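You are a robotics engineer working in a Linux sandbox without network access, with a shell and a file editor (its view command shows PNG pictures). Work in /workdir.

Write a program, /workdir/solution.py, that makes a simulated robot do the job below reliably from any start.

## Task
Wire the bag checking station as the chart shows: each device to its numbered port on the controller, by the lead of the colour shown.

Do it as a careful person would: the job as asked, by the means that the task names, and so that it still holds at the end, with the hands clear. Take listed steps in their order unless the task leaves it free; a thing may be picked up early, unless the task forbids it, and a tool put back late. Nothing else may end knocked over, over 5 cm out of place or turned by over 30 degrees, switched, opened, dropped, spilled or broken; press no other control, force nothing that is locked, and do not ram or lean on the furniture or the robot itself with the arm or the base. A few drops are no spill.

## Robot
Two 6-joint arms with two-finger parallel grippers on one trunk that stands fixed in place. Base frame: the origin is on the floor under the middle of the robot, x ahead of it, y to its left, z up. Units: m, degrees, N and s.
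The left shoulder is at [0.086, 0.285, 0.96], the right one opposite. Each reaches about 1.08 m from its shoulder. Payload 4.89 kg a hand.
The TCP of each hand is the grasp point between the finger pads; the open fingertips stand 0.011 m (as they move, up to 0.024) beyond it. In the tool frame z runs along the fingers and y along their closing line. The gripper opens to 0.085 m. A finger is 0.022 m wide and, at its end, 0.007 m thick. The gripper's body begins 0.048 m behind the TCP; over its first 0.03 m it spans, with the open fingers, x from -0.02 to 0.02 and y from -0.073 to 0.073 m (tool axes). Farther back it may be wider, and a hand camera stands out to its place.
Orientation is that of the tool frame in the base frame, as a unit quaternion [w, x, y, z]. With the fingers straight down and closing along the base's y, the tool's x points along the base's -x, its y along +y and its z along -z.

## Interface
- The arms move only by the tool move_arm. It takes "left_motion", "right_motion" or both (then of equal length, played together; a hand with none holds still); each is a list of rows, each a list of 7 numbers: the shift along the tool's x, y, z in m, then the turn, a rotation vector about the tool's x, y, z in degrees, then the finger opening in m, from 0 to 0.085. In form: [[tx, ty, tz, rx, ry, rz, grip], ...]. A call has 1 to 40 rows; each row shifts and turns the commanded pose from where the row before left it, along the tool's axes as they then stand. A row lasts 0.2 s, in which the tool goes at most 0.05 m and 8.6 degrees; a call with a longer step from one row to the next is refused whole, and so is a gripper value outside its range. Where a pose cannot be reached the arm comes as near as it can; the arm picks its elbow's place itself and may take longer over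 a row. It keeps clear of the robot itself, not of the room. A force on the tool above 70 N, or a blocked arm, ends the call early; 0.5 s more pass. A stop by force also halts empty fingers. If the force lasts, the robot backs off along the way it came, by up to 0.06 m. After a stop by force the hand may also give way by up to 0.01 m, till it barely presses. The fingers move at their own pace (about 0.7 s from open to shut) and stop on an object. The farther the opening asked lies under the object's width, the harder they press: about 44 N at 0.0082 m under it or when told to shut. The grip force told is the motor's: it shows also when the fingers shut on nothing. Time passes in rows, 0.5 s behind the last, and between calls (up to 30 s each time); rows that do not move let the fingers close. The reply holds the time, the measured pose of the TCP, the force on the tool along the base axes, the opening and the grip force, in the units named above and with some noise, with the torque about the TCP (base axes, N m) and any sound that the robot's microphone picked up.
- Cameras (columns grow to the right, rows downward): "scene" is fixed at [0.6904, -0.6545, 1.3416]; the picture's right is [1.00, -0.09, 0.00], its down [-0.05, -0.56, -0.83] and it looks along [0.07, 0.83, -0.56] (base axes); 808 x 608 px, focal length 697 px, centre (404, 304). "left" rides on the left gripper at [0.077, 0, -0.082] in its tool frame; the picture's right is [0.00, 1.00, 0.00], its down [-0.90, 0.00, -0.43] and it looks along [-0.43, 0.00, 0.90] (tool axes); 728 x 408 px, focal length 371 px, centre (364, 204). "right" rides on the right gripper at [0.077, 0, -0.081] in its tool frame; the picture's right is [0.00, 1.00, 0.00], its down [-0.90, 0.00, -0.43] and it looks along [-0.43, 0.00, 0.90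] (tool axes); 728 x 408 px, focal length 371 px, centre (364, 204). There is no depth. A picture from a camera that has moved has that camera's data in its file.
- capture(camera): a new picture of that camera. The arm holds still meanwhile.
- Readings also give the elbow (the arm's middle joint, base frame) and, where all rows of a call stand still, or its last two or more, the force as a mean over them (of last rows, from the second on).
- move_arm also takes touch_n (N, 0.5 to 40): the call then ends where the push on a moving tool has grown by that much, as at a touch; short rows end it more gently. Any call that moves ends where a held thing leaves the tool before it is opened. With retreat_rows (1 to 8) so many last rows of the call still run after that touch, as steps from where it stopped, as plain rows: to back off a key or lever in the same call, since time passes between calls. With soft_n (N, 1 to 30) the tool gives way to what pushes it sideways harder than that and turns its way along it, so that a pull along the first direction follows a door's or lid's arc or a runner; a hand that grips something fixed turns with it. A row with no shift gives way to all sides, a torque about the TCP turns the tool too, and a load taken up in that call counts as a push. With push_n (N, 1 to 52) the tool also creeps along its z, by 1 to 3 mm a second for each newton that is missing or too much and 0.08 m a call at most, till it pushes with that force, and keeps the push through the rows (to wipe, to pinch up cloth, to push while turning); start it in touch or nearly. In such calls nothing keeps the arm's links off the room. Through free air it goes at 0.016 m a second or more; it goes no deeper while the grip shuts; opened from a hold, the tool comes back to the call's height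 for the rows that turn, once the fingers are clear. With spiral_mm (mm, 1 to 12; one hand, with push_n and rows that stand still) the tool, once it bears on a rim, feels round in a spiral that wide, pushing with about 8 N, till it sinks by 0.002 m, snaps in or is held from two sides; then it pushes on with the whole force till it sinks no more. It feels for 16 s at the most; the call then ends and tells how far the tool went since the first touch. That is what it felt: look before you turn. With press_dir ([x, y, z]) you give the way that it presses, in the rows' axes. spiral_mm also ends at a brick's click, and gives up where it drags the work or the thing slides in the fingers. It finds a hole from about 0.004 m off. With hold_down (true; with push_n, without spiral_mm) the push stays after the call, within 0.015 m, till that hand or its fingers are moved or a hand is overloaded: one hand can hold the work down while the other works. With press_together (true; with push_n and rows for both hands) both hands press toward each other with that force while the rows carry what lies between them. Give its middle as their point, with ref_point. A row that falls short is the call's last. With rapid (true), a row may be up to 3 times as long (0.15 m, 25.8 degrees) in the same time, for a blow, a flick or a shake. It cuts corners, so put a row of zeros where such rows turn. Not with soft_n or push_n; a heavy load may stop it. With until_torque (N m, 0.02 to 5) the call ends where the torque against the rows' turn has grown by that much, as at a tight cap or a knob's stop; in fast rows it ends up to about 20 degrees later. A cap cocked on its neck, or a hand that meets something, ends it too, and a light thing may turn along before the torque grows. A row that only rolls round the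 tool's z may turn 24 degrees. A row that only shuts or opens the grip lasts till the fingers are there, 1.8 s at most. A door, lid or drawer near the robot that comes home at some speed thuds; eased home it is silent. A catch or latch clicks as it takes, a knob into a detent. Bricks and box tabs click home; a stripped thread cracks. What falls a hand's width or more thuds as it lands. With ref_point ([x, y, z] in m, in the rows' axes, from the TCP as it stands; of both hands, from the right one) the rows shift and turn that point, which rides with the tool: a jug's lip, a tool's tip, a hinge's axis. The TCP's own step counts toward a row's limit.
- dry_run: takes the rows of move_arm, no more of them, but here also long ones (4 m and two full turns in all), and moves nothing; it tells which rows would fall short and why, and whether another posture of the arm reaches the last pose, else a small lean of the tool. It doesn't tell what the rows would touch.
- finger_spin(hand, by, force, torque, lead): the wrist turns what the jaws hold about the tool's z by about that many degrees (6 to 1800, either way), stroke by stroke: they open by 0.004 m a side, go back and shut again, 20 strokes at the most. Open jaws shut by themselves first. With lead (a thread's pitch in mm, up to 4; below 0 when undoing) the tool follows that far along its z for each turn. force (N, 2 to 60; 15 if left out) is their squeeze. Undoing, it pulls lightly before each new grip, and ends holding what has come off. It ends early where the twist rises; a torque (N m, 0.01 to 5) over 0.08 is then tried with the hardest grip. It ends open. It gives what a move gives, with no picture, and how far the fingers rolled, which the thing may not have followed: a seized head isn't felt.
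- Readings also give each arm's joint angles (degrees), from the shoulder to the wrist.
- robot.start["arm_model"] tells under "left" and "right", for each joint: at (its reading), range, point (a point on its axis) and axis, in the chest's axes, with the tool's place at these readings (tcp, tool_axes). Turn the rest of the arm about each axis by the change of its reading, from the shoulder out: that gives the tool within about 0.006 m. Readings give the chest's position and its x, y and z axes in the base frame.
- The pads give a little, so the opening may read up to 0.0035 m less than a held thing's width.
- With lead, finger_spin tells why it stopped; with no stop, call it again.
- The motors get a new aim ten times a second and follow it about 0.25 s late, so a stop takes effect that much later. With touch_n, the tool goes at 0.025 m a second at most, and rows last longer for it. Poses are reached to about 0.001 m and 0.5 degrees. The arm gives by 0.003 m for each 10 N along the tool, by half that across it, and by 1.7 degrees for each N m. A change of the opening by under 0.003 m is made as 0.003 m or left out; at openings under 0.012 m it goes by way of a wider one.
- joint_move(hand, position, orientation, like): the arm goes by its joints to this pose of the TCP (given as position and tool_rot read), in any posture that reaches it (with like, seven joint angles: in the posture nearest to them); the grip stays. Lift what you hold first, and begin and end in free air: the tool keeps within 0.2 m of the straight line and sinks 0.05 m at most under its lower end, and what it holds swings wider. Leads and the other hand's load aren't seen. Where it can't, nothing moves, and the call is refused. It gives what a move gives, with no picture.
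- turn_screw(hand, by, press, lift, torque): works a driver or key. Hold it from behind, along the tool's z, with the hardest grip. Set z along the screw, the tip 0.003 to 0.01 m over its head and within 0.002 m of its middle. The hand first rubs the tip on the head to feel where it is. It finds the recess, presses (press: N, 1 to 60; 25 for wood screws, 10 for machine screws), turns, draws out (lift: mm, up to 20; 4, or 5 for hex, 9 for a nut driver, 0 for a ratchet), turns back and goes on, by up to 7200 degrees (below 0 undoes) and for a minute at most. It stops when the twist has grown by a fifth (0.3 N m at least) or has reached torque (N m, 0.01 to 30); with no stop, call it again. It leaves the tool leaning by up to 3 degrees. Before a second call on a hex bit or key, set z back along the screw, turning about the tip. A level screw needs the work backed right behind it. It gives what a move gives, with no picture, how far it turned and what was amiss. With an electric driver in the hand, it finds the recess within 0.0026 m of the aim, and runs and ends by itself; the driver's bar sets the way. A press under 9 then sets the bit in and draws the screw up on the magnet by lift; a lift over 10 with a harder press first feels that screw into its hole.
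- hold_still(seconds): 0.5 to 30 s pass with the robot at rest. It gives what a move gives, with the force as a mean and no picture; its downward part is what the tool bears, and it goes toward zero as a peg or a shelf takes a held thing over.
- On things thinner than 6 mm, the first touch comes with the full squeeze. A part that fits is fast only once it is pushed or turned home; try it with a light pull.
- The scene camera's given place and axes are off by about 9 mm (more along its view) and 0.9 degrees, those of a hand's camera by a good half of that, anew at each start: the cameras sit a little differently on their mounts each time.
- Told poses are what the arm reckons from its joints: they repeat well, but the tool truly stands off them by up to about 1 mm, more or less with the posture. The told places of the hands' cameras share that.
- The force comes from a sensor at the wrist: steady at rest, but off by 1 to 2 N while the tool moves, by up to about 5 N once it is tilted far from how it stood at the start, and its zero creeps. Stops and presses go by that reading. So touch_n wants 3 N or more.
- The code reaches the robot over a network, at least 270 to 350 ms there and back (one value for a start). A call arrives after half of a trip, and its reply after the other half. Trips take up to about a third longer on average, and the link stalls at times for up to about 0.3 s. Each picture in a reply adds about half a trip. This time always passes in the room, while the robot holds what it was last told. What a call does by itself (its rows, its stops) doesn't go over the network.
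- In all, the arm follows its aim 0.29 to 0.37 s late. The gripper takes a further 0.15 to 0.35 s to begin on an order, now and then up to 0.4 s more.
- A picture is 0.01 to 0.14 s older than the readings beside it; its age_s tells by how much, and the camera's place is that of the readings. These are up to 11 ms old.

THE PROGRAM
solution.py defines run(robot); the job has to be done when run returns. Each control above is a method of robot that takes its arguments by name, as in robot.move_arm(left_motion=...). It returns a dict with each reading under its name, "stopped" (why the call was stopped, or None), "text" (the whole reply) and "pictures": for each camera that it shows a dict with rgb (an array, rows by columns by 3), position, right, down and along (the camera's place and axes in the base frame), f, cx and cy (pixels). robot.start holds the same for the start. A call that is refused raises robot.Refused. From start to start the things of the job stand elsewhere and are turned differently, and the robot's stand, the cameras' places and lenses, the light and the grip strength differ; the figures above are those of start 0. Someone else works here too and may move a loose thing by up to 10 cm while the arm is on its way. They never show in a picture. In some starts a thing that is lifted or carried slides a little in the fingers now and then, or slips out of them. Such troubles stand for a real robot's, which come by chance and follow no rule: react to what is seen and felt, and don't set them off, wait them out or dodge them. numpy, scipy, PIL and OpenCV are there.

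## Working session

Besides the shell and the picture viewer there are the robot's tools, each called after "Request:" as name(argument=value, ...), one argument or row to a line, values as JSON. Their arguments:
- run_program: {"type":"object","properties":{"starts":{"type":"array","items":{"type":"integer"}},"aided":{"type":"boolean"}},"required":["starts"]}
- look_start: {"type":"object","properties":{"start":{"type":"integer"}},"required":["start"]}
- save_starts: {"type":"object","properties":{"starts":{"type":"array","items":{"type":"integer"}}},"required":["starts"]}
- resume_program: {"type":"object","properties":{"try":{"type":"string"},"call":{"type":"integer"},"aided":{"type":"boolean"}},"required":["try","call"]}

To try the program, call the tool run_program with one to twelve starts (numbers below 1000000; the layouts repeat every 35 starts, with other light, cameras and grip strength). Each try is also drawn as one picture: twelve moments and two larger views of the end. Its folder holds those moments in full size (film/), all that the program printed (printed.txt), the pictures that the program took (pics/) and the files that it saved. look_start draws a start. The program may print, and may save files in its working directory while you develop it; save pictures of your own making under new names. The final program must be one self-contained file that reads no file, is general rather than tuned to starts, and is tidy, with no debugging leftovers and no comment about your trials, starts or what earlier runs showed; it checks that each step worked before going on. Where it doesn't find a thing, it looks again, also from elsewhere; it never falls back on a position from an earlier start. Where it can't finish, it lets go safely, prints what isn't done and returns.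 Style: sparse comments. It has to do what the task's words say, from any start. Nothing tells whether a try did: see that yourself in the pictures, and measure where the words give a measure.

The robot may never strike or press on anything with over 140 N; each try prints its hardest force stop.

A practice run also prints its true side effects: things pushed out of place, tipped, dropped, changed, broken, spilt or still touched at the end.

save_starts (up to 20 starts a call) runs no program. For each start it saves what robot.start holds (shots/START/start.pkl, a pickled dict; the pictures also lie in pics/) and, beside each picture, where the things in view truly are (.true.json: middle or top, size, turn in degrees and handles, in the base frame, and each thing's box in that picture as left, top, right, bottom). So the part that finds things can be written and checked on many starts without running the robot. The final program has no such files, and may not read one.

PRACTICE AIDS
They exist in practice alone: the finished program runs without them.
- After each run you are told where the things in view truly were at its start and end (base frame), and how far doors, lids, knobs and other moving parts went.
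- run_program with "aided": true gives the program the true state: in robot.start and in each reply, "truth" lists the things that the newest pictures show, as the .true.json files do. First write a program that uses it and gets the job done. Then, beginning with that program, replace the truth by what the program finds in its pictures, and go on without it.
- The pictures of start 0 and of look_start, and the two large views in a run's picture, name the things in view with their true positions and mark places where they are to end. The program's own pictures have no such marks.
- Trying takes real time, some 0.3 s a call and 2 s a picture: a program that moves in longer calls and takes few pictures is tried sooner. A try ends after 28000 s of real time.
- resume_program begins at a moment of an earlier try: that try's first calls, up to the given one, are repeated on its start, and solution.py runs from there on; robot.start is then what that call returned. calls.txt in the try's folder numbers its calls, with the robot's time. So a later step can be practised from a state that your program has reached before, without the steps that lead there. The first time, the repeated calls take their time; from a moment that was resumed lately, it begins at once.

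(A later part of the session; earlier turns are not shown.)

```bash
cd /workdir; cat src/60_job.py
```

```text
# ---------------------------------------------------------------- the job

@dataclass(eq=False)
class Lead:
    colour: str
    number: int
    ports: list
    hand: str
    tried: list = field(default_factory=list)

    @property
    def shape(self):
        return self.ports[0].shape

    @property
    def open_ports(self):
        return [port for port in self.ports if not port.seated]

    @property
    def span(self):
        return np.linalg.norm(self.ports[0].place - self.ports[1].place)

    def tries(self, kind, place, within=0.01):
        return sum(done == kind and np.linalg.norm((place - there)[:2]) < within for done, there in self.tried)


class Job:
    def __init__(self, robot):
        self.arms = Arms(robot)
        self.linkages = {hand: Linkage(robot.start, hand) for hand in HANDS}
        self.benches, self.seen, self.ports, self.leads = {}, {}, [], []
        self.views = {hand: [] for hand in HANDS}

    # -------- getting to know the station

    def look_with_both(self, poses):
        self.arms.go({hand: [pose] for hand, pose in zip(HANDS, poses)}, within=0.02)
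        views = [self.arms.look(hand) for hand in HANDS]
        for view in views:
            self.views[view.hand].append(view)
        return views

    def find_front(self):
        points = []
        for ahead, tilt in ((0.73, 30), (0.68, 35), (0.78, 40)):
            pairs = [self.look_with_both([(np.array([ahead, y + shift, 0.96]), tool_axes(0, tilt)) for y in (0.3, -0.04)])
                     for shift in (0.07, -0.03)]
            points += [stereo_points(*pair) for pair in zip(*pairs)]
            with suppress(Trouble):
                return upright_plane(np.vstack(points))
        raise Trouble("the fronts of the boxes were not found")

    def survey_from(self, front, stands):
        for along, gap, height, heading, tilt in stands:
            places = [front.at(front.along(np.array([front.point[0], y, 0])) + along, front.point[2] + height) - gap * front.inward
                      for y in (0.3, -0.04)]
            self.look_with_both([(place, tool_axes(front.heading + heading, tilt)) for place in places])

    def survey(self):
        front = self.find_front()
        self.survey_from(front, [(0, 0.09, 0.13, 0, 0), (0.02, 0.095, 0.08, -30, 25), (0.07, 0.095, 0.055, 0, 30),
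                                 (-0.05, 0.095, 0.055, 0, 30), (-0.02, 0.095, 0.08, 30, 25)])
        for more in ([(-0.12, 0.1, 0.07, 0, 30), (0.12, 0.1, 0.07, 0, 30)], [(-0.1, 0.13, 0.1, 25, 30), (0.1, 0.13, 0.1, -25, 30)], []):
            with suppress(Trouble):
                fronts = {hand: calibrate(self.views[hand], front) for hand in HANDS}
                self.ports = merged([find_ports(self.views[hand], fronts[hand]) for hand in HANDS], front)
            if sorted(port.on_controller for port in self.ports) == [False] * 4 + [True] * 4:
                break
            self.survey_from(front, more)
        else:
            raise Trouble("the eight ports were not all found")
        table = np.median([port.place[2] for port in self.ports]) - 0.038
        self.benches = {hand: Bench(fronts[hand], table, self.ports, self.linkages[hand]) for hand in HANDS}
        self.arms.go({hand: [self.rest(hand)] for hand in HANDS}, within=0.02)
        self.read_wiring()
        for hand in HANDS:
            self.touch_table(hand)

    def rest(self, hand):
        return np.array([0.55, 0.4, 1.02] if hand == "left" else [0.5, -0.43, 1.04]), tool_axes(0, 0)

    def read_wiring(self):
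        bench = self.benches["left"]
        sockets = [port for port in self.ports if port.on_controller]
        devices = [port for port in self.ports if not port.on_controller]
        labels = [[shape for hand in HANDS for shape in device_label(self.views[hand], self.benches[hand].front, port)]
                  for port in devices]
        middle = bench.front.along(np.mean([port.place for port in sockets], 0))
        for along, gap, height, tilt in ((0, 0.01, 0.32, 40), (0.06, 0.0, 0.36, 35), (-0.05, -0.03, 0.33, 33), (0.02, 0.11, 0.28, 52)):
            self.travel("left", (bench.at(middle + along, gap, height), tool_axes(bench.front.heading, tilt)))
            with suppress(Trouble):
                chart = read_chart(self.arms.look("left"))
                match = np.array([[likeness(words, label) * (socket.shape == device.shape) for device, label in zip(devices, labels)]
                                  for (_, words), socket in zip(chart, sockets)])
                rows, columns = linear_sum_assignment(-match)
                if np.sort(match[rows, columns])[1] > 0.6 and match[rows, columns].min() > 0:
                    for row, column in zip(rows, columns):
                        hand = "left" if bench.front.along(devices[column].place) < middle else "right"
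                        self.leads.append(Lead(chart[row][0], row + 1, [sockets[row], devices[column]], hand))
                    return
        raise Trouble("the chart could not be read")

    def touch_table(self, hand):
        bench, views = self.benches[hand], self.overview(hand)
        self.seen[hand] = views
        around = box_corners(np.arange(-0.03, 0.031, 0.004), np.arange(-0.03, 0.031, 0.004), (0.0, 0.01))
        middle = bench.front.along(self.arms.pose(hand)[0])
        spots = [bench.at(middle + along, gap, 0.0) for gap in (0.15, 0.12, 0.18, 0.09, 0.21)
                 for along in sorted(np.arange(-0.2, 0.21, 0.02), key=abs)]
        clutter = Clutter(views, spots[0], margin=0.004)
        self.arms.openings[hand] = 0.016
        for spot in sorted(spots, key=lambda spot: clutter.taken(spot + around).sum())[:6]:
            self.travel(hand, Grasp(spot + 0.015 * UP, 0, 0, 0.016).pose())
            touched = self.arms.feel(hand, -0.03 * UP)
            height = self.arms.pose(hand)[0][2] - fingertip(self.arms.width(hand))
            self.rise(hand)
            if touched and height < bench.table + 0.007:
                bench.table = height
                return
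        raise Trouble("the table was not felt")

    # -------- moving about

    def rise(self, hand):
        """Straight back out along the fingers, then up clear of the station."""
        bench, (place, axes) = self.benches[hand], self.arms.pose(hand)
        if place[2] < bench.table + 0.15:
            back = place - (0.05 if place[2] > bench.table else 0.12) * axes[:, 2], axes
            self.arms.go({hand: [back, bench.above(back)]}, within=0.02)

    def travel(self, hand, goal, within=0.006):
        """Takes the empty hand to a pose from above, the other hand out of its way."""
        other = other_than(hand)
        if self.arms.miss(other, self.rest(other)) > 0.03:
            self.rise(other)
            self.arms.go({other: [self.rest(other)]}, within=0.02)
        self.rise(hand)
        bench = self.benches[hand]
        self.guarded(hand, [bench.above(goal), goal] if goal[0][2] < bench.table + 0.15 else [goal], within=within)

    def guarded(self, hand, way, **options):
        if not self.benches[hand].allows(self.arms.path(hand, way, 0.015)[1:], self.arms.openings[hand]):
            raise Trouble("the arm has no room for its way")
        self.arms.go({hand: way}, **options)

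    def overview(self, hand, shift=0.0, out=0.0):
        bench = self.benches[hand]
        first, last = (bench.front.along(self.ports[k].place) for k in (0, -1))
        middle = first + (last - first) * (0.22 if hand == "left" else 0.78)
        inward = 1 if hand == "left" else -1
        self.rise(hand)
        self.arms.openings[hand], views = 0.085, []
        for along, gap, height, tilt in ((0.1, 0.15, 0.19, 9), (0.0, 0.16, 0.33, -8), (0.11, 0.15, 0.2, -20)):
            poses = [(bench.at(middle + (along + shift - back) * inward, gap + out + back / 2, height), tool_axes(bench.front.heading, tilt))
                     for back in (0.0, 0.02, 0.04, 0.07, 0.1)]
            self.travel(hand, next((pose for pose in poses if bench.allows([pose], 0.085)), poses[-1]), within=0.03)
            views.append(self.arms.look(hand))
        return [views[1], views[0], views[2]]

    # -------- one plug

    def loose_plugs(self, hand, views, lead):
        bench = self.benches[hand]
        seated = [bench.seat(port, lead.colour) for port in lead.ports if port.seated]
        return find_plugs(views, lead.colour, lead.shape, bench.table, bench.front, seated)

    def close_look(self, hand, plug, grasp):
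        self.arms.openings[hand] = 0.04
        self.travel(hand, grasp.pose(0.045))
        view = self.arms.look(hand)
        return view, look_again(view, plug, self.benches[hand].front)

    def come_down(self, hand, grasp, beyond):
        """Lowers the open fingers along themselves, at most this far beyond the grasp; tells whether they touched."""
        self.arms.openings[hand] = grasp.opening
        self.guarded(hand, [grasp.pose(0.022)], within=0.0018)
        place, axes = self.arms.pose(hand)
        touched = self.arms.feel(hand, ((grasp.pose()[0] - place) @ axes[:, 2] + beyond) * axes[:, 2], step=0.003)
        if self.arms.pose(hand)[0][2] > grasp.pose()[0][2] + 0.005:
            raise Trouble("the fingers came down on something")
        return touched

    def pick(self, hand, views, plug):
        bench = self.benches[hand]
        earlier = plug_parts(plug)[:2]
        plug.pose[2] += bench.table - self.benches[views[0].hand].table
        near, plug = self.close_look(hand, plug, plug_grasp(plug))
        grasp = plan_grasp(bench, [*views, near], plug, 0.002, earlier)
        if grasp is None:
            raise Trouble("there is no room to take the plug")
        if self.come_down(hand, grasp, 0.005):
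            place, axes = self.arms.pose(hand)
            self.arms.go({hand: [(place + 0.001 * UP, axes)]})
        self.arms.grip(hand, 0.0)
        if not self.holds(hand, plug):
            raise Trouble("the fingers did not get the plug")
        place, axes = self.arms.pose(hand)
        return (plug.place - place) @ axes * [1, 0, 1]

    def holds(self, hand, plug):
        return -0.003 < self.arms.width(hand) - plug.model.width < 0.0015

    def carry(self, hand, plug, held, port):
        bench, (place, axes) = self.benches[hand], self.arms.pose(hand)
        ahead = tool_axes(bench.front.heading, TILT)
        standoff = bench.seat(port, plug.colour).place - bench.front.inward * (plug.model.tip + 0.018) - ahead @ held
        way = [(place + 0.02 * UP, axes),
               (bench.at(bench.front.along(place), max(bench.front.gap(place), 0.1), 0.1), axes),
               (bench.at(bench.front.along(standoff), 0.09, 0.1), ahead), (standoff, ahead)]
        self.guarded(hand, way, within=0.003, touch_n=9)
        if not self.holds(hand, plug):
            raise Trouble("the plug slipped out of the fingers")

    def aim(self, hand, plug, held, port):
        """Sets the held plug level and square before its port; gives its middle and its tip in tool axes."""
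        front, view, (place, axes) = self.benches[hand].front, self.arms.look(hand), self.arms.pose(hand)
        seen = fit_held(view, plug, held)
        port.place = sight_port(view, front, port)
        level = turn("z", front.heading) @ turn("y", seen.pose[4]) @ turn("z", -front.heading)
        square = turn("z", wrap(front.heading - heading_of(-axes[:, 0]))) @ level @ axes
        tip = (seen.tip() - place) @ axes
        self.guarded(hand, [(port.place - 0.004 * front.inward - square @ tip, square)], within=0.002)
        return (seen.place - place) @ axes, tip

    def push(self, hand, strokes, free):
        """Pushes till the plug snaps, easing off any force across its way and rocking it if it binds.

        free is the force with no load."""
        inward = self.benches[hand].front.inward
        rocking = [turn(axis, degrees) for axis, degrees in product("yz", (-3, 6, -3))]
        for stroke, rock in [*((stroke, np.eye(3)) for stroke in strokes), *((0.001, rock) for rock in rocking * 2)]:
            if "snap" in self.arms.heard:
                return True
            (place, axes), load = self.arms.pose(hand), self.arms.force(hand) - free
            give = np.clip((load - load @ inward * inward) / 6000, -0.001, 0.001)
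            goal = (place + stroke * inward * (-load @ inward < 28) + give, rock @ axes)
            self.arms.play({hand: self.arms.rows(hand, [goal], 0.003)}, touch_n=36)
        return "snap" in self.arms.heard

    def insert(self, hand, plug, held, port):
        front = self.benches[hand].front
        for _ in range(3):
            held, tip = self.aim(hand, plug, held, port)
            free = self.arms.force(hand)
            self.arms.heard.discard("snap")
            if self.arms.feel(hand, 0.008 * front.inward, force=10, step=0.001):
                press = (front.inward @ self.arms.pose(hand)[1]).tolist()
                self.arms.play({hand: [[0.0] * 7] * 3}, push_n=10, spiral_mm=4, press_dir=press)
            place, axes = self.arms.pose(hand)
            rest = plug.model.tip + front.gap(place + axes @ tip)
            if self.push(hand, (rest / 2, rest / 2 + 0.003, 0.003, 0.003), free):
                return
            if front.gap(fit_held(self.arms.look(hand), plug, held).tip()) < -0.005:
                return self.press_home(hand, plug, port)
            place, axes = self.arms.pose(hand)
            self.arms.go({hand: [(place + (front.gap(place + axes @ tip) - 0.018) * front.inward, axes)]}, step=0.005, within=0.012)
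            if not self.holds(hand, plug):
                raise Trouble("the plug slipped out of the fingers")
        raise Trouble("the plug did not find its port")

    def behind(self, hand, plug, port):
        """A hold on the boot of a plug that stands in its port."""
        front = self.benches[hand].front
        point = front.at(front.along(port.place), port.place[2] - 0.004) - (plug.model.length + 0.021) * front.inward
        return Grasp(point, front.heading, TILT, plug.model.width + 0.01)

    def press_home(self, hand, plug, port):
        """Pushes a plug from behind its body, where it cannot slide in the fingers."""
        behind = self.behind(hand, plug, port)
        self.arms.grip(hand, behind.opening)
        self.arms.go({hand: [behind.pose()]}, within=0.002, step=0.01)
        self.arms.grip(hand, 0.0)
        if not 0.002 < self.arms.width(hand) < 0.009:
            raise Trouble("the plug did not stay in its port")
        self.arms.heard.discard("snap")
        self.push(hand, (0.005, *[0.003] * 5), self.arms.force(hand))

    def let_go(self, hand):
        """Sets down whatever the hand holds and comes away."""
        if self.arms.openings[hand] == 0 and self.arms.width(hand) > 0.0008 and hand in self.benches:
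            bench, (place, axes) = self.benches[hand], self.arms.pose(hand)
            if place[2] > bench.table + 0.035:
                out = bench.at(bench.front.along(place), np.clip(bench.front.gap(place), 0.11, 0.22), place[2] - bench.table)
                with suppress(Trouble):
                    self.arms.go({hand: [(out, axes)]}, touch_n=9)
                self.arms.feel(hand, (bench.table + 0.029 - place[2]) * UP, step=0.005)
        self.release(hand)

    def release(self, hand):
        if self.arms.openings[hand] == 0:
            self.arms.grip(hand, self.arms.width(hand) + 0.012)
        self.rise(hand)

    def drag(self, lead, drag):
        """Draws a plug into the open by its cord."""
        hand, pinch = lead.hand, drag.pinches[0]
        lead.tried.append(("drag", drag.site.place))
        self.arms.openings[hand] = 0.04
        self.travel(hand, pinch.pose(0.04))
        offset = cord_offset(self.arms.look(hand), lead.colour, pinch, self.benches[hand].table)
        self.come_down(hand, replace(pinch, point=pinch.point + offset), 0.005)
        self.arms.grip(hand, 0.0)
        if not 0.0008 < self.arms.width(hand) < 0.0055:
            raise Trouble("the fingers did not get the cord")
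        self.guarded(hand, drag.way(self.arms.pose(hand)), within=0.02, touch_n=5.5)
        self.release(hand)

    def lift(self, lead, lift):
        """Lays a plug in the open."""
        hand, hold = lead.hand, lift.pinches[0]
        lead.tried.append(("lift", lift.plug.place))
        _, plug = self.close_look(hand, lift.plug, hold)
        self.come_down(hand, replace(hold, point=hold.point + (plug.place - lift.plug.place) * [1, 1, 0]), 0.0)
        self.arms.grip(hand, 0.0)
        if not -0.005 < self.arms.width(hand) - plug.model.width < 0.003:
            raise Trouble("the fingers did not get the plug")
        self.guarded(hand, lift.way(self.arms.pose(hand)), within=0.02, touch_n=5.5)
        self.release(hand)

    def haul(self, lead, views, rim):
        """Brings a plug that hangs over the table's edge back onto it."""
        hand, bench, looks = lead.hand, self.benches[lead.hand], []
        for aside, out, height, tilt in ((-0.08, 0.15, 0.12, 20), (0.08, 0.15, 0.12, 20), (0.0, 0.17, 0.02, 35)):
            pose = bench.at(bench.front.along(rim) + aside, TABLE_DEPTH + out, height), tool_axes(bench.front.heading, tilt)
            if looks:
                self.guarded(hand, [pose], within=0.02)
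            else:
                self.travel(hand, pose, within=0.02)
            looks.append(self.arms.look(hand, like=views[0]))
        pinch = hanging_pinch(looks, lead.colour, rim)
        way = haul_way(bench, views, lead, pinch)
        self.arms.openings[hand] = pinch.opening
        self.guarded(hand, [pinch.pose(0.05)])
        self.arms.feel(hand, pinch.pose()[0] - self.arms.pose(hand)[0], force=5, step=0.005)
        self.arms.grip(hand, 0.0)
        if not 0.0008 < self.arms.width(hand) < 0.018:
            raise Trouble("the fingers did not get the hanging cord")
        self.guarded(hand, way, within=0.02, touch_n=9)
        self.release(hand)

    def port_for(self, lead, plug, plugs):
        """The open port that leaves the lead uncrossed, and how far it takes the plug from its twin."""
        ports = sorted(lead.open_ports, key=self.ports.index)
        twin = next((other for other in plugs if other is not plug), None)
        if twin is None:
            return ports[0], 0.0
        side = np.sign((twin.place - plug.place) @ (toward(plug.heading + 90) + toward(twin.heading + 90)))
        port = ports[-1] if side > 0 else ports[0]
        return port, side * (port.place - twin.place) @ self.benches[lead.hand].front.rightward

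    def search(self, lead):
        """The lead's loose plugs: one about to go over the table's edge first, else the one nearest to the boxes."""
        bench = self.benches[lead.hand]
        for shift, out in ((0.0, 0.0), (0.09, 0.04), (-0.05, 0.08)):
            views = self.overview(lead.hand, shift, out)
            plugs = self.loose_plugs(lead.hand, views, lead)
            if plugs or overhang(bench, views, lead.colour) is not None:
                return views, sorted(plugs, key=lambda plug: (not bench.at_edge(plug), bench.front.gap(plug.place)))
        raise DeadEnd("no loose plug was seen")

    def hands_for(self, lead, port):
        return [hand for hand in (lead.hand, other_than(lead.hand)) if self.benches[hand].serves(port)]

    def taker(self, lead, views, plug, port):
        """The hand that can take the plug as it lies and bring it to the port."""
        hands = self.hands_for(lead, port) if lead.tries("pick", plug.place) < 2 else []
        return next((hand for hand in hands if plan_grasp(self.benches[hand], views, plug, 0.006)), None)

    def connect(self, hand, views, plug, port):
        held = self.pick(hand, views, plug)
        self.carry(hand, plug, held, port)
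        port.used = True
        self.insert(hand, plug, held, port)
        port.seated = plug.colour
        self.release(hand)

    def step(self, lead):
        """Looks at a lead and does the next thing for it; a plug near the boxes is drawn out before its twin is fixed."""
        bench, (views, plugs), ready = self.benches[lead.hand], self.search(lead), []
        if not plugs:
            return self.haul(lead, views, overhang(bench, views, lead.colour))
        for plug in plugs:
            port, parting = self.port_for(lead, plug, plugs)
            hand = self.taker(lead, views, plug, port)
            if hand:
                ready.append(((bench.at_edge(plug), parting), hand, plug, port))
            elif not ready:
                remedy = Remedies(bench, views, lead, plug).best([self.benches[hand] for hand in self.hands_for(lead, port)])
                if remedy:
                    return (self.lift if isinstance(remedy, Lift) else self.drag)(lead, remedy)
        if not ready:
            raise DeadEnd("no way to take a plug was found")
        _, hand, plug, port = max(ready, key=lambda option: option[0])
        lead.tried.append(("pick", plug.place))
        self.connect(hand, views, plug, port)

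    # -------- all of them

    def stands_out(self, hand, seat):
        """How far a plug stands out of its port; None where it is not there."""
        bench, self.arms.openings[hand] = self.benches[hand], 0.085
        for aside, gap, tilt in ((0.0, 0.06, 10), (0.04, 0.05, 0), (-0.04, 0.08, 20)):
            pose = bench.at(bench.front.along(seat.place) + aside, gap, 0.15), tool_axes(bench.front.heading, tilt)
            if aside == 0 or bench.allows([pose], 0.085, 0.005):
                self.travel(hand, pose, within=0.02)
                found = plug_in_port(self.arms.look(hand), seat)
                if found.fit > 0.6:
                    return bench.front.gap(found.place) - bench.front.gap(seat.place)
        return None

    def review(self, lead, port):
        """Looks whether the plug is right home, and presses it there if it stands out."""
        hand, port.home = self.hands_for(lead, port)[0], False
        seat = self.benches[hand].seat(port, lead.colour)
        for presses_left in (2, 1, 0):
            out = self.stands_out(hand, seat)
            port.seated, port.home = ("", False) if out is None else (lead.colour, out < 0.0013)
            if port.home or not port.seated or not presses_left:
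                return
            behind = self.behind(hand, seat, port)
            self.arms.openings[hand] = behind.opening
            self.travel(hand, behind.pose(0.04))
            self.press_home(hand, seat, port)
            self.release(hand)

    def order(self):
        """The leads in the order in which a wired cord is least in the way of those that follow."""
        holds, cramped, stuck = {}, {}, {}
        for lead in self.leads:
            bench, views = self.benches[lead.hand], self.seen[lead.hand]
            holds[lead] = {plug: plug_holds(bench, views, plug) for plug in self.loose_plugs(lead.hand, views, lead)}
            cramped[lead] = not all(holds[lead].values())
            stuck[lead] = not all(ways or Remedies(bench, views, lead, plug).best([bench]) for plug, ways in holds[lead].items())

        @cache
        def hindrance(first, later):
            bench = self.benches[later.hand]
            wired = replace(bench, ports=[replace(port, seated=first.colour * (port in first.ports)) for port in self.ports])
            ends = [bench.front.along(port.place) for port in first.ports]
            cord = cKDTree([bench.at(np.interp(gap, (0.07, 0.22), (end, np.mean(ends))), gap, 0.0)
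                            for end, gap in product(ends, np.arange(0, 0.225, 0.005))])
            cost = (first.hand == later.hand) * (0.7 * cramped[later] + 2 * stuck[first] + 0.3 * (first.span < later.span))
            for plug, ways in holds[later].items():
                cost += np.clip(2 - cord.query(plug.place)[0] / 0.02, 0, 1) * (1.0 if bench.front.gap(plug.place) < 0.13 else 0.2)
                cost += 3 * (bool(ways) and not any(hold.fits(wired, 0.003) for hold in ways))
            return cost

        return min(permutations(self.leads), key=lambda order: sum(hindrance(*pair) for pair in combinations(order, 2)))

    def wire(self):
        order = self.order()
        for _ in range(5):
            for lead in order:
                for _ in range(8):
                    if not lead.open_ports or "pop" in self.arms.heard or not self.attempt(self.step, lead):
                        break
            self.arms.heard.clear()
            for port, lead in product(self.ports, order):
                if port.used and port in lead.ports:
                    self.attempt(self.review, lead, port)
            if all(port.home for port in self.ports):
                return

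    def attempt(self, action, lead, *more):
        """Tells whether it makes sense to go on with this lead."""
        try:
            action(lead, *more)
        except FAILURES as trouble:
            print(f"{lead.colour} lead: {trouble}")
            for hand in HANDS:
                with suppress(Trouble):
                    self.let_go(hand)
            return not isinstance(trouble, DeadEnd)
        return True

    def finish(self):
        for hand in self.benches:
            with suppress(Trouble):
                self.let_go(hand)
                self.arms.go({hand: [self.rest(hand)]}, within=0.03)
        if not self.leads:
            print("Not done: no lead is wired")
        for lead in self.leads:
            for port, name in zip(lead.ports, (f"the controller's port {lead.number}", "its device")):
                if not port.home:
                    print(f"Not done: the {lead.colour} lead is not home in {name}")


def run(robot):
    job = Job(robot)
    try:
        job.survey()
        job.wire()
    except FAILURES as trouble:
        print(f"Stopped: {trouble}")
    job.finish()
```

```bash
cd /workdir; cat src/40_plan.py
```

```text
# ---------------------------------------------------------------- planning

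TILT = 20.0
# How far behind the front each tier of the station begins, and its height.
TIERS = ((0.0, 0.09), (0.008, 0.145), (0.022, 0.17))
# The free room to the left and to the right of the outermost ports, and before the boxes.
WALL_ROOM, SIDE_ROOM, TABLE_DEPTH = 0.17, 0.25, 0.28


@cache
def hand_points(opening):
    """Points all over the hand, in tool axes."""
    parts = finger_parts(opening) + [box_corners((-0.038, 0.038), (-0.03, 0.03), (-0.07, -0.15)),
                                     box_corners((-0.02, 0.02), (-0.045, 0.045), (-0.07, -0.15)),
                                     box_corners((-0.062, -0.03), (-0.022, 0.022), (-0.076, -0.125)),
                                     box_corners((0.055, 0.1), (-0.03, 0.03), (-0.065, -0.115))]
    points = np.vstack([np.linspace(a, b, 6) for part in parts for a, b in combinations(part, 2)])
    return points[np.unique(np.round(points / 0.004), axis=0, return_index=True)[1]]


class Linkage:
    """An arm's joints, to tell beforehand how it would stand."""

    def __init__(self, start, hand):
        model, chest, axes = start["arm_model"][hand], np.array(start["chest position"]), np.array(start["chest axes"])
        real = np.ptp(model["range"], axis=1) > 0
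        self.home, self.range = np.radians(model["at"])[real], np.radians(model["range"])[real]
        self.points, self.axes = chest + np.array(model["point"])[real] @ axes, np.array(model["axis"])[real] @ axes
        self.tool = chest + np.array(model["tcp"]) @ axes, (np.array(model["tool_axes"]) @ axes).T

    def stand(self, angles):
        turned, shift, points, axes = np.eye(3), np.zeros(3), [], []
        for angle, point, axis in zip(angles - self.home, self.points, self.axes):
            points.append(turned @ point + shift)
            axes.append(turned @ axis)
            turned = turned @ cv2.Rodrigues(axis * angle)[0]
            shift = points[-1] - turned @ point
        return np.array(points), np.array(axes), (turned @ self.tool[0] + shift, turned @ self.tool[1])

    def solve(self, pose, angles):
        """The joint angles for a pose, sought from the given ones; None where it is out of reach."""
        for _ in range(25):
            points, axes, (place, tool) = self.stand(angles)
            miss = np.r_[pose[0] - place, cv2.Rodrigues(pose[1] @ tool.T)[0].ravel()]
            if np.linalg.norm(miss) < 0.002:
                return angles if np.all((angles > self.range[:, 0] + 0.12) & (angles < self.range[:, 1] - 0.12)) else None
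            slopes = np.c_[np.cross(axes, place - points), axes]
            step = slopes @ np.linalg.solve(slopes.T @ slopes + 1e-4 * np.eye(6), miss)
            angles = angles + step * min(1.0, 0.35 / np.abs(step).max())
        return None


@dataclass
class Bench:
    """The station as one hand knows it."""
    front: Front
    table: float
    ports: list
    arm: Linkage

    def at(self, along, gap, height):
        return self.front.at(along, self.table + height) - gap * self.front.inward

    def above(self, pose):
        """The pose raised to where the hand can pass over everything on the table."""
        return self.at(self.front.along(pose[0]), max(self.front.gap(pose[0]), 0.07), max(pose[0][2] - self.table, 0.17)), pose[1]

    def at_edge(self, plug):
        return self.front.gap(plug.place) > TABLE_DEPTH - 0.025

    def from_wall(self, points):
        return self.front.along(points).min() - self.front.along(self.ports[0].place) + WALL_ROOM

    def room(self, pose, opening):
        """How far the hand in this pose stays from the boxes, the plugs in them and what stands beside them."""
        points = pose[0] + hand_points(round(opening, 3)) @ pose[1].T
        along, gap, height = self.front.along(points), self.front.gap(points), points[:, 2] - self.table
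        blocks = [(gap + back, height - top) for back, top in TIERS]
        blocks.append((self.front.along(self.ports[-1].place) + SIDE_ROOM - along, height - 0.2))
        blocks += [(np.hypot(along - self.front.along(port.place), points[:, 2] - port.place[2]) - 0.009, gap - 0.035)
                   for port in self.ports if port.seated]
        return min(np.linalg.norm(np.maximum(blocks, 0), axis=1).min(), self.from_wall(points))

    def allows(self, poses, opening, spare=0.0):
        """Whether hand and arm get through these poses with this much to spare."""
        if min(self.room(pose, opening) for pose in poses) <= spare:
            return False
        angles = self.arm.home
        for pose in poses:
            angles = self.arm.solve(pose, angles)
            if angles is None or self.from_wall(self.arm.stand(angles)[0]) < 0.045 + spare:
                return False
        return True

    def serves(self, port):
        """Whether the arm reaches the port with some bend left in it."""
        return self.arm.solve(Grasp(port.place + 0.015 * self.front.inward, self.front.heading, TILT, 0.016).pose(), self.arm.home) is not None

    def seat(self, port, colour):
        """The plug as it sits when it is home."""
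        middle = self.front.at(self.front.along(port.place), port.place[2]) - self.front.inward * MODELS[port.shape].length / 2
        return Plug(colour, port.shape, np.r_[middle, self.front.heading, 0, 0])


class Clutter:
    """Tells where leads may be, leaving out the given pieces of the own one and what is thinner than thickness."""

    def __init__(self, views, place, own=None, left_out=(), colours=HUES, margin=0.0015, thickness=0.0):
        self.maps, self.level = [], place[2] + 0.005
        for view in views:
            scale = magnification(view, place)
            masks = {colour: cv2.morphologyEx(colour_mask(view, colour), cv2.MORPH_OPEN, disc(thickness / 2 * scale)) for colour in HUES}
            skipped, grown = cover(view, left_out, 0.002 * scale), disc(margin * scale)
            leads = np.max([mask * (colour in colours) & ~(skipped * (colour == own)) for colour, mask in masks.items()], 0)
            self.maps.append((view, cv2.dilate(leads, grown), view.clear() & ~cv2.dilate(np.max(list(masks.values()), 0), grown)))

    def taken(self, points):
        """Low points may be hidden by the own lead; higher ones have to show a lead in every view."""
        shown, ruled_out = np.zeros((2, len(points)), bool)
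        for view, leads, bare in self.maps:
            pixels = view.pixels(points)
            on = sample(leads, pixels) > 0.5
            shown |= on
            ruled_out |= np.where(points[:, 2] > self.level, ~on & (sample(view.clear(), pixels) > 0.5), sample(bare, pixels) > 0.5)
        return shown & ~ruled_out

    def footprint(self, bench, place):
        """What is taken round a place, as a search tree on the table's plane."""
        grid = box_corners(np.arange(-0.2, 0.2, 0.004), np.arange(-0.2, 0.2, 0.004), np.arange(0.002, 0.04, 0.005))
        grid += place * [1, 1, 0] + bench.table * UP
        grid = grid[bench.front.gap(grid) > 0]
        return cKDTree(grid[self.taken(grid), :2])


@dataclass
class Grasp:
    """point is where the middle between the fingertips goes."""
    point: np.ndarray
    heading: float
    tilt: float
    opening: float
    crowding: float = 0.0

    def pose(self, back=0.0):
        axes = tool_axes(self.heading, self.tilt)
        return self.point - axes[:, 2] * (fingertip(self.opening) + back), axes

    def fits(self, bench, spare):
        return bench.allows([bench.above(self.pose(0.05)), self.pose(0.05), self.pose()], self.opening, spare)

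    def swept(self, left, right):
        """Points that the fingers pass as they come down and shut on a thing reaching this far to each side."""
        outer = self.opening / 2 + 0.007
        across = np.r_[np.arange(-outer, -right, 0.0015), np.arange(outer, left, -0.0015)]
        local = box_corners(np.linspace(-0.011, 0.011, 9), across, np.arange(0, -0.045, -0.002))
        return self.point + local @ self.pose()[1].T


def plug_grasp(plug, play=0.008, shift=0.0):
    """A hold from which the plug can be pushed in, with this play on each side of it."""
    return Grasp(plug.place + turn("z", plug.heading) @ [-0.002, shift, -0.002], plug.heading, TILT, plug.model.width + 2 * play)


def plan_grasp(bench, views, plug, spare, earlier=()):
    """The least crowded way to take the plug for pushing it in, if there is a free one."""
    clutter, half = Clutter(views, plug.place, plug.colour, [*plug_parts(plug)[:2], *earlier]), plug.model.width / 2
    over = box_corners(np.arange(-0.012, 0.027, 0.002), (-0.002, 0.002), (0.006, 0.009, 0.012))
    under = box_corners(np.arange(-0.013, 0.01, 0.001), (-half - 0.001, -half, half, half + 0.001), (-0.005, -0.003))
    grasps = []
    for play, shift in ((0.008, 0), (0.006, 0), (0.006, 0.003), (0.006, -0.003), (0.004, 0), (0.004, 0.0015), (0.004, -0.0015)):
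        grasp = plug_grasp(plug, play, shift)
        passed = [grasp.swept(half - shift + 0.002, half + shift + 0.002), plug.points(over), plug.points(under)]
        grasp.crowding = clutter.taken(np.vstack(passed)).sum()
        if grasp.crowding <= 20 and grasp.fits(bench, spare):
            grasps.append(grasp)
    return min(grasps, key=lambda grasp: max(grasp.crowding, 3), default=None)


def plug_holds(bench, views, plug):
    """Ways to lift the plug just to lay it elsewhere; the fingertips stay above any cord beside it."""
    parts, half = plug_parts(plug)[:2], plug.model.width / 2
    cords, plugs = (Clutter(views, plug.place, plug.colour, parts, thickness=thickness) for thickness in (0.0, 0.01))
    holds = []
    for about, tilt, along in product((0, 180), (0.0, 15.0, 30.0, 45.0), (0.0, 0.008, -0.008)):
        heading, middle = wrap(plug.heading + about), plug.points([along, 0, 0]) * [1, 1, 0]
        point = middle + 0.006 * (tilt > 0) * toward(heading) + (bench.table + 0.0015 + 0.011 * np.sin(np.radians(tilt))) * UP
        hold = Grasp(point, heading, tilt, plug.model.width + 0.009)
        if hold.fits(bench, 0.003):
            raised = tilt < 20 and cords.taken(hold.swept(half + 0.001, half + 0.001)).sum() > 20
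            hold.point += 0.0027 * raised * UP
            swept = hold.swept(half + 0.002, half + 0.002)
            over = plug.points(box_corners(along + np.arange(-0.011, 0.0111, 0.001), (-0.002, 0, 0.002), (0.007, 0.01)))
            hold.crowding = (cords.taken(swept[swept[:, 2] > bench.table + 0.009 * raised]).sum() + 5 * plugs.taken(swept).sum()
                             + 5 * cords.taken(over).sum() + tilt ** 2 / 20 + 2000 * abs(along) + abs(heading) / 6)
            holds.append(hold)
    return sorted(holds, key=lambda hold: hold.crowding)


def trace_cord(view, views, colour, start, heading, table):
    """Points along a cord in one view, 5 mm apart; at a fork it keeps to what lies on the table."""
    maps = {each: cv2.GaussianBlur(evidence(each, colour), (0, 0), 1.0) for each in views}
    points, unseen = [view.on_plane(view.pixels(start), UP * (table + 0.002), UP)], 0
    bends = np.arange(-48.0, 49.0, 4.0)
    ways = np.array([toward(bend) for bend in bends])
    while len(points) < 160 and unseen < 5:
        ahead = points[-1] + np.multiply.outer([0.003, 0.005, 0.007, 0.009, 0.012], ways @ turn("z", heading).T)
        levels = {each: sample(maps[each], each.pixels(ahead)) for each in views}
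        lying = 0.6 * levels[view] + 0.4 * np.min(list(levels.values()), 0)
        best = np.argmax(ndimage.gaussian_filter1d(lying.mean(0), 1.5) - 0.15 * (bends / 48) ** 2)
        if levels[view][:, best].mean() < -0.2:
            break
        unseen = unseen + 1 if levels[view][1, best] < 0.1 else 0
        heading += bends[best]
        points.append(ahead[1, best])
    return np.array(points[:len(points) - unseen])


def cord_pieces(cord):
    return [point + box_corners(*[(-0.003, 0.003)] * 3) for point in cord]


@dataclass
class Site:
    """A place on a cord: how much cord runs to the plug, how much of that is slack, and the ways to pinch it."""
    place: np.ndarray
    length: float
    slack: float
    pinches: list
    cost: float


def cord_sites(bench, views, lead, cord):
    """Where the cord lies on the table and can be pinched."""
    sites = []
    for k in range(4, len(cord) - 2, 2):
        stretch, tries = cord[k - 2:k + 3], lead.tries("drag", cord[k], 0.02)
        if tries > 1 or bench.front.gap(cord[k]) > TABLE_DEPTH - 0.015 or any(
                sample(evidence(view, lead.colour), view.pixels(stretch)).mean() < -0.1 for view in views):
            continue
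        along, pinches = heading_of(stretch[-1] - stretch[0]), []
        for tilt, heading in product((0.0, 15.0, 30.0), sorted((along, wrap(along + 180)), key=abs)):
            point = cord[k] + 0.0075 * (tilt > 0) * toward(heading) + (0.011 * np.sin(np.radians(tilt)) - 0.0015) * UP
            pinch = Grasp(point, heading, tilt, 0.016)
            if bench.room(pinch.pose(), pinch.opening) > 0.006:
                pinches.append(pinch)
        if pinches:
            clutter = Clutter(views, cord[k], lead.colour, cord_pieces(cord[max(0, k - 8):k + 9]), margin=0.001)
            crowding = clutter.taken(pinches[0].swept(0.003, 0.003)).sum()
            slack = 0.005 * k - np.linalg.norm(cord[k] - cord[0])
            cost = 0.005 * k + 2 * slack + 0.004 * min(crowding, 200) + 0.3 * tries + 0.001 * pinches[0].tilt
            sites.append(Site(cord[k], 0.005 * k, slack, pinches, cost))
    chosen = []
    for site in sorted(sites, key=lambda site: site.cost):
        if len(chosen) < 4 and all(abs(site.length - other.length) > 0.025 for other in chosen):
            site.pinches = [pinch for pinch in site.pinches if pinch.fits(bench, 0.005)]
            chosen += [site] * bool(site.pinches)
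    return chosen


@dataclass
class Drag:
    """The pinched cord is lifted, swung round its plug and drawn away from it."""
    plug: Plug
    site: Site
    swing: float
    draw: float
    pinches: list

    @property
    def arm(self):
        return (self.site.place - self.plug.place) * [1, 1, 0]

    def shift(self, swing, draw):
        return turn("z", swing) @ self.arm * (1 + draw / np.linalg.norm(self.arm)) - self.arm

    def end(self):
        return self.site.place + self.shift(self.swing, self.draw + self.site.slack / 2)

    def way(self, pose):
        lift, draw = np.clip(0.35 * self.site.length, 0.015, 0.09), self.draw + self.site.slack / 2
        short = lift ** 2 / (2 * np.linalg.norm(self.arm))
        stages = [(0, 0, 0.012), *((swing, -short, lift) for swing in np.linspace(0, self.swing, 4)),
                  (self.swing, draw - short, lift), (self.swing, draw, 0.015)]
        return [(self.site.place + self.shift(swing, out) + turn("z", swing) @ (pose[0] - self.site.place) + up * UP,
                 turn("z", swing) @ pose[1]) for swing, out, up in stages]

    def landed(self, part=1.0):
        """The plug afterwards, if it makes this part of the turn."""
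        way = turn("z", self.swing) @ self.arm / np.linalg.norm(self.arm)
        trailing = wrap(heading_of(-self.arm) - self.plug.heading) * min(1.0, self.site.length / 0.15)
        heading = wrap(self.plug.heading + part * (self.swing + trailing))
        return Plug(self.plug.colour, self.plug.shape, np.r_[self.plug.place + self.draw * way, heading, 0, 0])


@dataclass
class Lift:
    """The plug itself is lifted and laid down elsewhere."""
    plug: Plug
    shift: np.ndarray
    swing: float
    pinches: list

    def way(self, pose):
        return [(self.plug.place + part * self.shift + turn("z", part * self.swing) @ (pose[0] - self.plug.place) + up * UP,
                 turn("z", part * self.swing) @ pose[1]) for part, up in ((0, 0.045), (0.5, 0.045), (1, 0.045), (1, 0.0005))]

    def landed(self, part=1.0):
        """The plug afterwards, if its cord lets it keep this part of the move."""
        heading = wrap(self.plug.heading + part * self.swing)
        return Plug(self.plug.colour, self.plug.shape, np.r_[self.plug.place + part * self.shift, heading, 0, 0])


def overhang(bench, views, colour):
    """Where a cord runs over the table's edge, if one does."""
    rim = bench.at(np.arange(*(bench.front.along(bench.ports[k].place) + beyond for k, beyond in ((0, -0.1), (-1, 0.15))), 0.001),
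                   TABLE_DEPTH + 0.012, 0.002)
    levels = ndimage.gaussian_filter1d(sum(sample(colour_mask(view, colour), view.pixels(rim)) for view in views), 3.0)
    return rim[np.argmax(levels)] if levels.max() > 0.3 else None


def hanging_pinch(views, colour, rim):
    """A pinch square to the hanging cord, close behind its plug."""
    grid = rim + np.moveaxis(np.mgrid[-0.14:0.02:0.002, -0.14:0.14:0.002, -0.38:0.04:0.003], 0, -1)
    shown = np.all([sample(cv2.dilate(colour_mask(view, colour), disc(1)), view.pixels(grid)) > 0.5 for view in views], 0)
    if shown.sum() < 30:
        raise Trouble("nothing was seen to hang from the table")
    pieces = ndimage.label(ndimage.maximum_filter(shown, 5))[0] * shown
    cord = grid[pieces == np.argmax(np.bincount(pieces[shown]))]
    reach = np.linalg.norm(cord - rim, axis=1)
    length = max(0.85 * reach.max() - 0.04, min(reach.max(), 0.03))
    middle, higher = (cord[np.argsort(np.abs(reach - each))[:60]].mean(0) for each in (length, length - 0.05))
    way = (higher - middle) / max(np.linalg.norm(higher - middle), 1e-6)
    heading, tilt = heading_of(way * [1, 1 - way[2] ** 2, 0] + [0.4, 0, 0]), np.clip(np.degrees(np.arcsin(way[2])), 0, 45)
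    return Grasp(middle + 0.015 * tool_axes(heading, tilt)[:, 2], heading, tilt, 0.05)


def haul_way(bench, views, lead, pinch):
    """Takes a hanging plug up and lays it in the open, pointing toward its port."""
    front, (start, axes) = bench.front, pinch.pose()
    goal, other = (front.along(port.place) for port in sorted(lead.ports, key=lambda port: bool(port.seated)))
    heading, middle = front.heading + 100 * np.sign(goal - other), bench.at((goal + other) / 2, 0.15, 0.0)
    taken = Clutter(views, middle, colours=set(HUES) - {lead.colour}).footprint(bench, middle)

    def cost(spot):
        plug = spot - np.outer((0.02, 0.04, 0.06), toward(heading))
        return 0.2 * abs(front.gap(spot) - 0.12) - min(0.03, taken.query(plug[:, :2])[0].min())

    spots = [bench.at(along, gap, 0.015) for along in np.linspace(goal, other, 21)[3:13] for gap in (0.09, 0.12, 0.15, 0.18)]
    for spot in sorted(spots, key=cost):
        way = [(bench.at(front.along(start), TABLE_DEPTH + 0.07, start[2] - bench.table), axes),
               (bench.at(front.along(start), TABLE_DEPTH + 0.07, 0.13), tool_axes(pinch.heading, pinch.tilt / 2)),
               Grasp(spot + 0.08 * UP, heading, 0, 0).pose(), Grasp(spot, heading, 0, 0).pose()]
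        if bench.allows(way, 0.02, 0.003):
            return way
    raise DeadEnd("there is no room to lay the hanging plug")


class Remedies:
    """The ways to get a plug that cannot be taken as it lies into the open, each with a cost."""

    def __init__(self, bench, views, lead, plug):
        self.bench, self.views, self.lead, self.plug = bench, views, lead, plug
        boot = plug.points([-plug.model.length / 2 - 0.011, 0, 0])
        self.cord = max((trace_cord(view, views, plug.colour, boot, plug.heading + 180, bench.table) for view in views), key=len)
        self.near_edge = np.clip((bench.front.gap(self.cord).max() - TABLE_DEPTH + 0.06) / 0.04, 0, 1)
        wired, parts = {port.seated for port in bench.ports} - {plug.colour}, plug_parts(plug) + cord_pieces(self.cord[:24])
        self.wired, self.others, self.own, self.plugs = (
            Clutter(views, plug.place, plug.colour, parts, colours, thickness=thickness).footprint(bench, plug.place)
            for colours, thickness in ((wired, 0.0), (set(HUES) - {plug.colour}, 0.0), ([plug.colour], 0.0), (HUES, 0.01)))

    def overdrawn(self, place, goal, length):
        """Whether a place this far along the cord cannot go to the goal because the lead's other end is plugged in."""
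        sure = max(self.lead.span + 0.05, 0.005 * len(self.cord) - 0.05) - length
        return any(port.seated and np.linalg.norm(goal - port.place) > max(sure, np.linalg.norm(place - port.place))
                   for port in self.lead.ports)

    def landing(self, landed, floppy):
        line = landed.points(np.outer((-0.025, -0.012, 0, 0.012, 0.026), [1, 0, 0]))[:, :2]
        others, own = (max(0.0, 1 - tree.query(line)[0].min() / 0.03) for tree in (self.others, self.own))
        return ((0.6 - 0.3 * floppy) * others + 0.6 * (1 - floppy) * own + 0.004 * max(0.0, abs(landed.heading) - 100)
                + 8 * max(0.0, self.bench.front.gap(landed.place) - TABLE_DEPTH + 0.06) + 12 * max(0.0, 0.03 - self.room(landed)))

    def room(self, landed):
        return self.bench.room(plug_grasp(landed).pose(), 0.032)

    def drags(self):
        for site, swing, draw in product(cord_sites(self.bench, self.views, self.lead, self.cord),
                                         np.arange(-90, 91, 15.0), (0.03, 0.05, 0.07, 0.09, 0.12)):
            drag = Drag(self.plug, site, swing, draw, site.pinches)
            end, landed, floppy = drag.end(), drag.landed(), min(1.0, site.length / 0.2)
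            if self.bench.front.gap(end) < TABLE_DEPTH + 0.01 and not self.overdrawn(site.place, end, site.length):
                passed = [self.cord[:round(site.length / 0.005)], np.linspace(self.plug.place, landed.place, 25),
                          np.linspace(site.place, end, 25)]
                snags = sum(self.wired.query(line[:, :2])[0].min() < 0.004 for line in passed)
                yield (0.2 + site.cost + 0.2 * snags + 0.5 * np.linalg.norm(end - site.place) + self.landing(landed, floppy)
                       + self.near_edge * (0.1 + 3 * draw) + 0.003 * floppy * max(0.0, abs(swing) - 45)
                       + 12 * max(0.0, 0.015 - self.room(drag.landed(1 - 0.6 * floppy)))), drag

    def lifts(self):
        plug, tries = self.plug, self.lead.tries("lift", self.plug.place)
        holds = plug_holds(self.bench, self.views, plug) if tries < 3 else []
        holds = holds[2 * tries:] or holds
        holds = [hold for hold in holds if hold.crowding < holds[0].crowding + 30]
        tail = self.cord[20] if len(self.cord) > 20 else plug.points([-0.125, 0, 0])
        steps = np.arange(-0.12, 0.121, 0.015)
        for x, y, swing in product(steps, steps, (-40, 0, 40)) if holds else ():
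            shift = np.array([x, y, 0.0])
            lift = Lift(plug, shift, wrap(heading_of(plug.place + shift - tail) - plug.heading) + swing, holds)
            backward = np.linalg.norm(plug.place - tail) - np.linalg.norm(plug.place + shift - tail)
            if (0.02 < np.hypot(x, y) < 0.15 and self.bench.front.gap(plug.place + shift) > 0.05
                    and not self.overdrawn(plug.place, plug.place + shift, 0.0)):
                buries = self.plugs.query(np.linspace(tail, plug.place + shift, 20)[8:, :2])[0].min() < 0.008
                yield (0.0015 * holds[0].crowding + 0.3 * tries + np.hypot(x, y) + 3 * max(0.0, backward) + 0.002 * abs(swing)
                       + 0.0005 * abs(lift.swing) + 0.2 * buries + self.landing(lift.landed(), 0.0)), lift

    def best(self, takers):
        """The cheapest remedy that the arm has room for, with one pinch; after it one of the takers should get the plug."""
        least, best = np.inf, None
        parts = (1.0, 0.5) if self.lead.tries("lift", self.plug.place, 0.12) > 1 else (1.0,)
        for cost, remedy in sorted([*self.drags(), *self.lifts()], key=lambda item: item[0]):
            for part in parts:
                if cost < least and not any(plug_grasp(remedy.landed(part)).fits(taker, 0.006) for taker in takers):
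                    cost += 0.4 * part
            for pinch in remedy.pinches:
                if cost < least and self.bench.allows(remedy.way(pinch.pose()), pinch.opening, 0.003):
                    least, best = cost, replace(remedy, pinches=[pinch])
        return best
```

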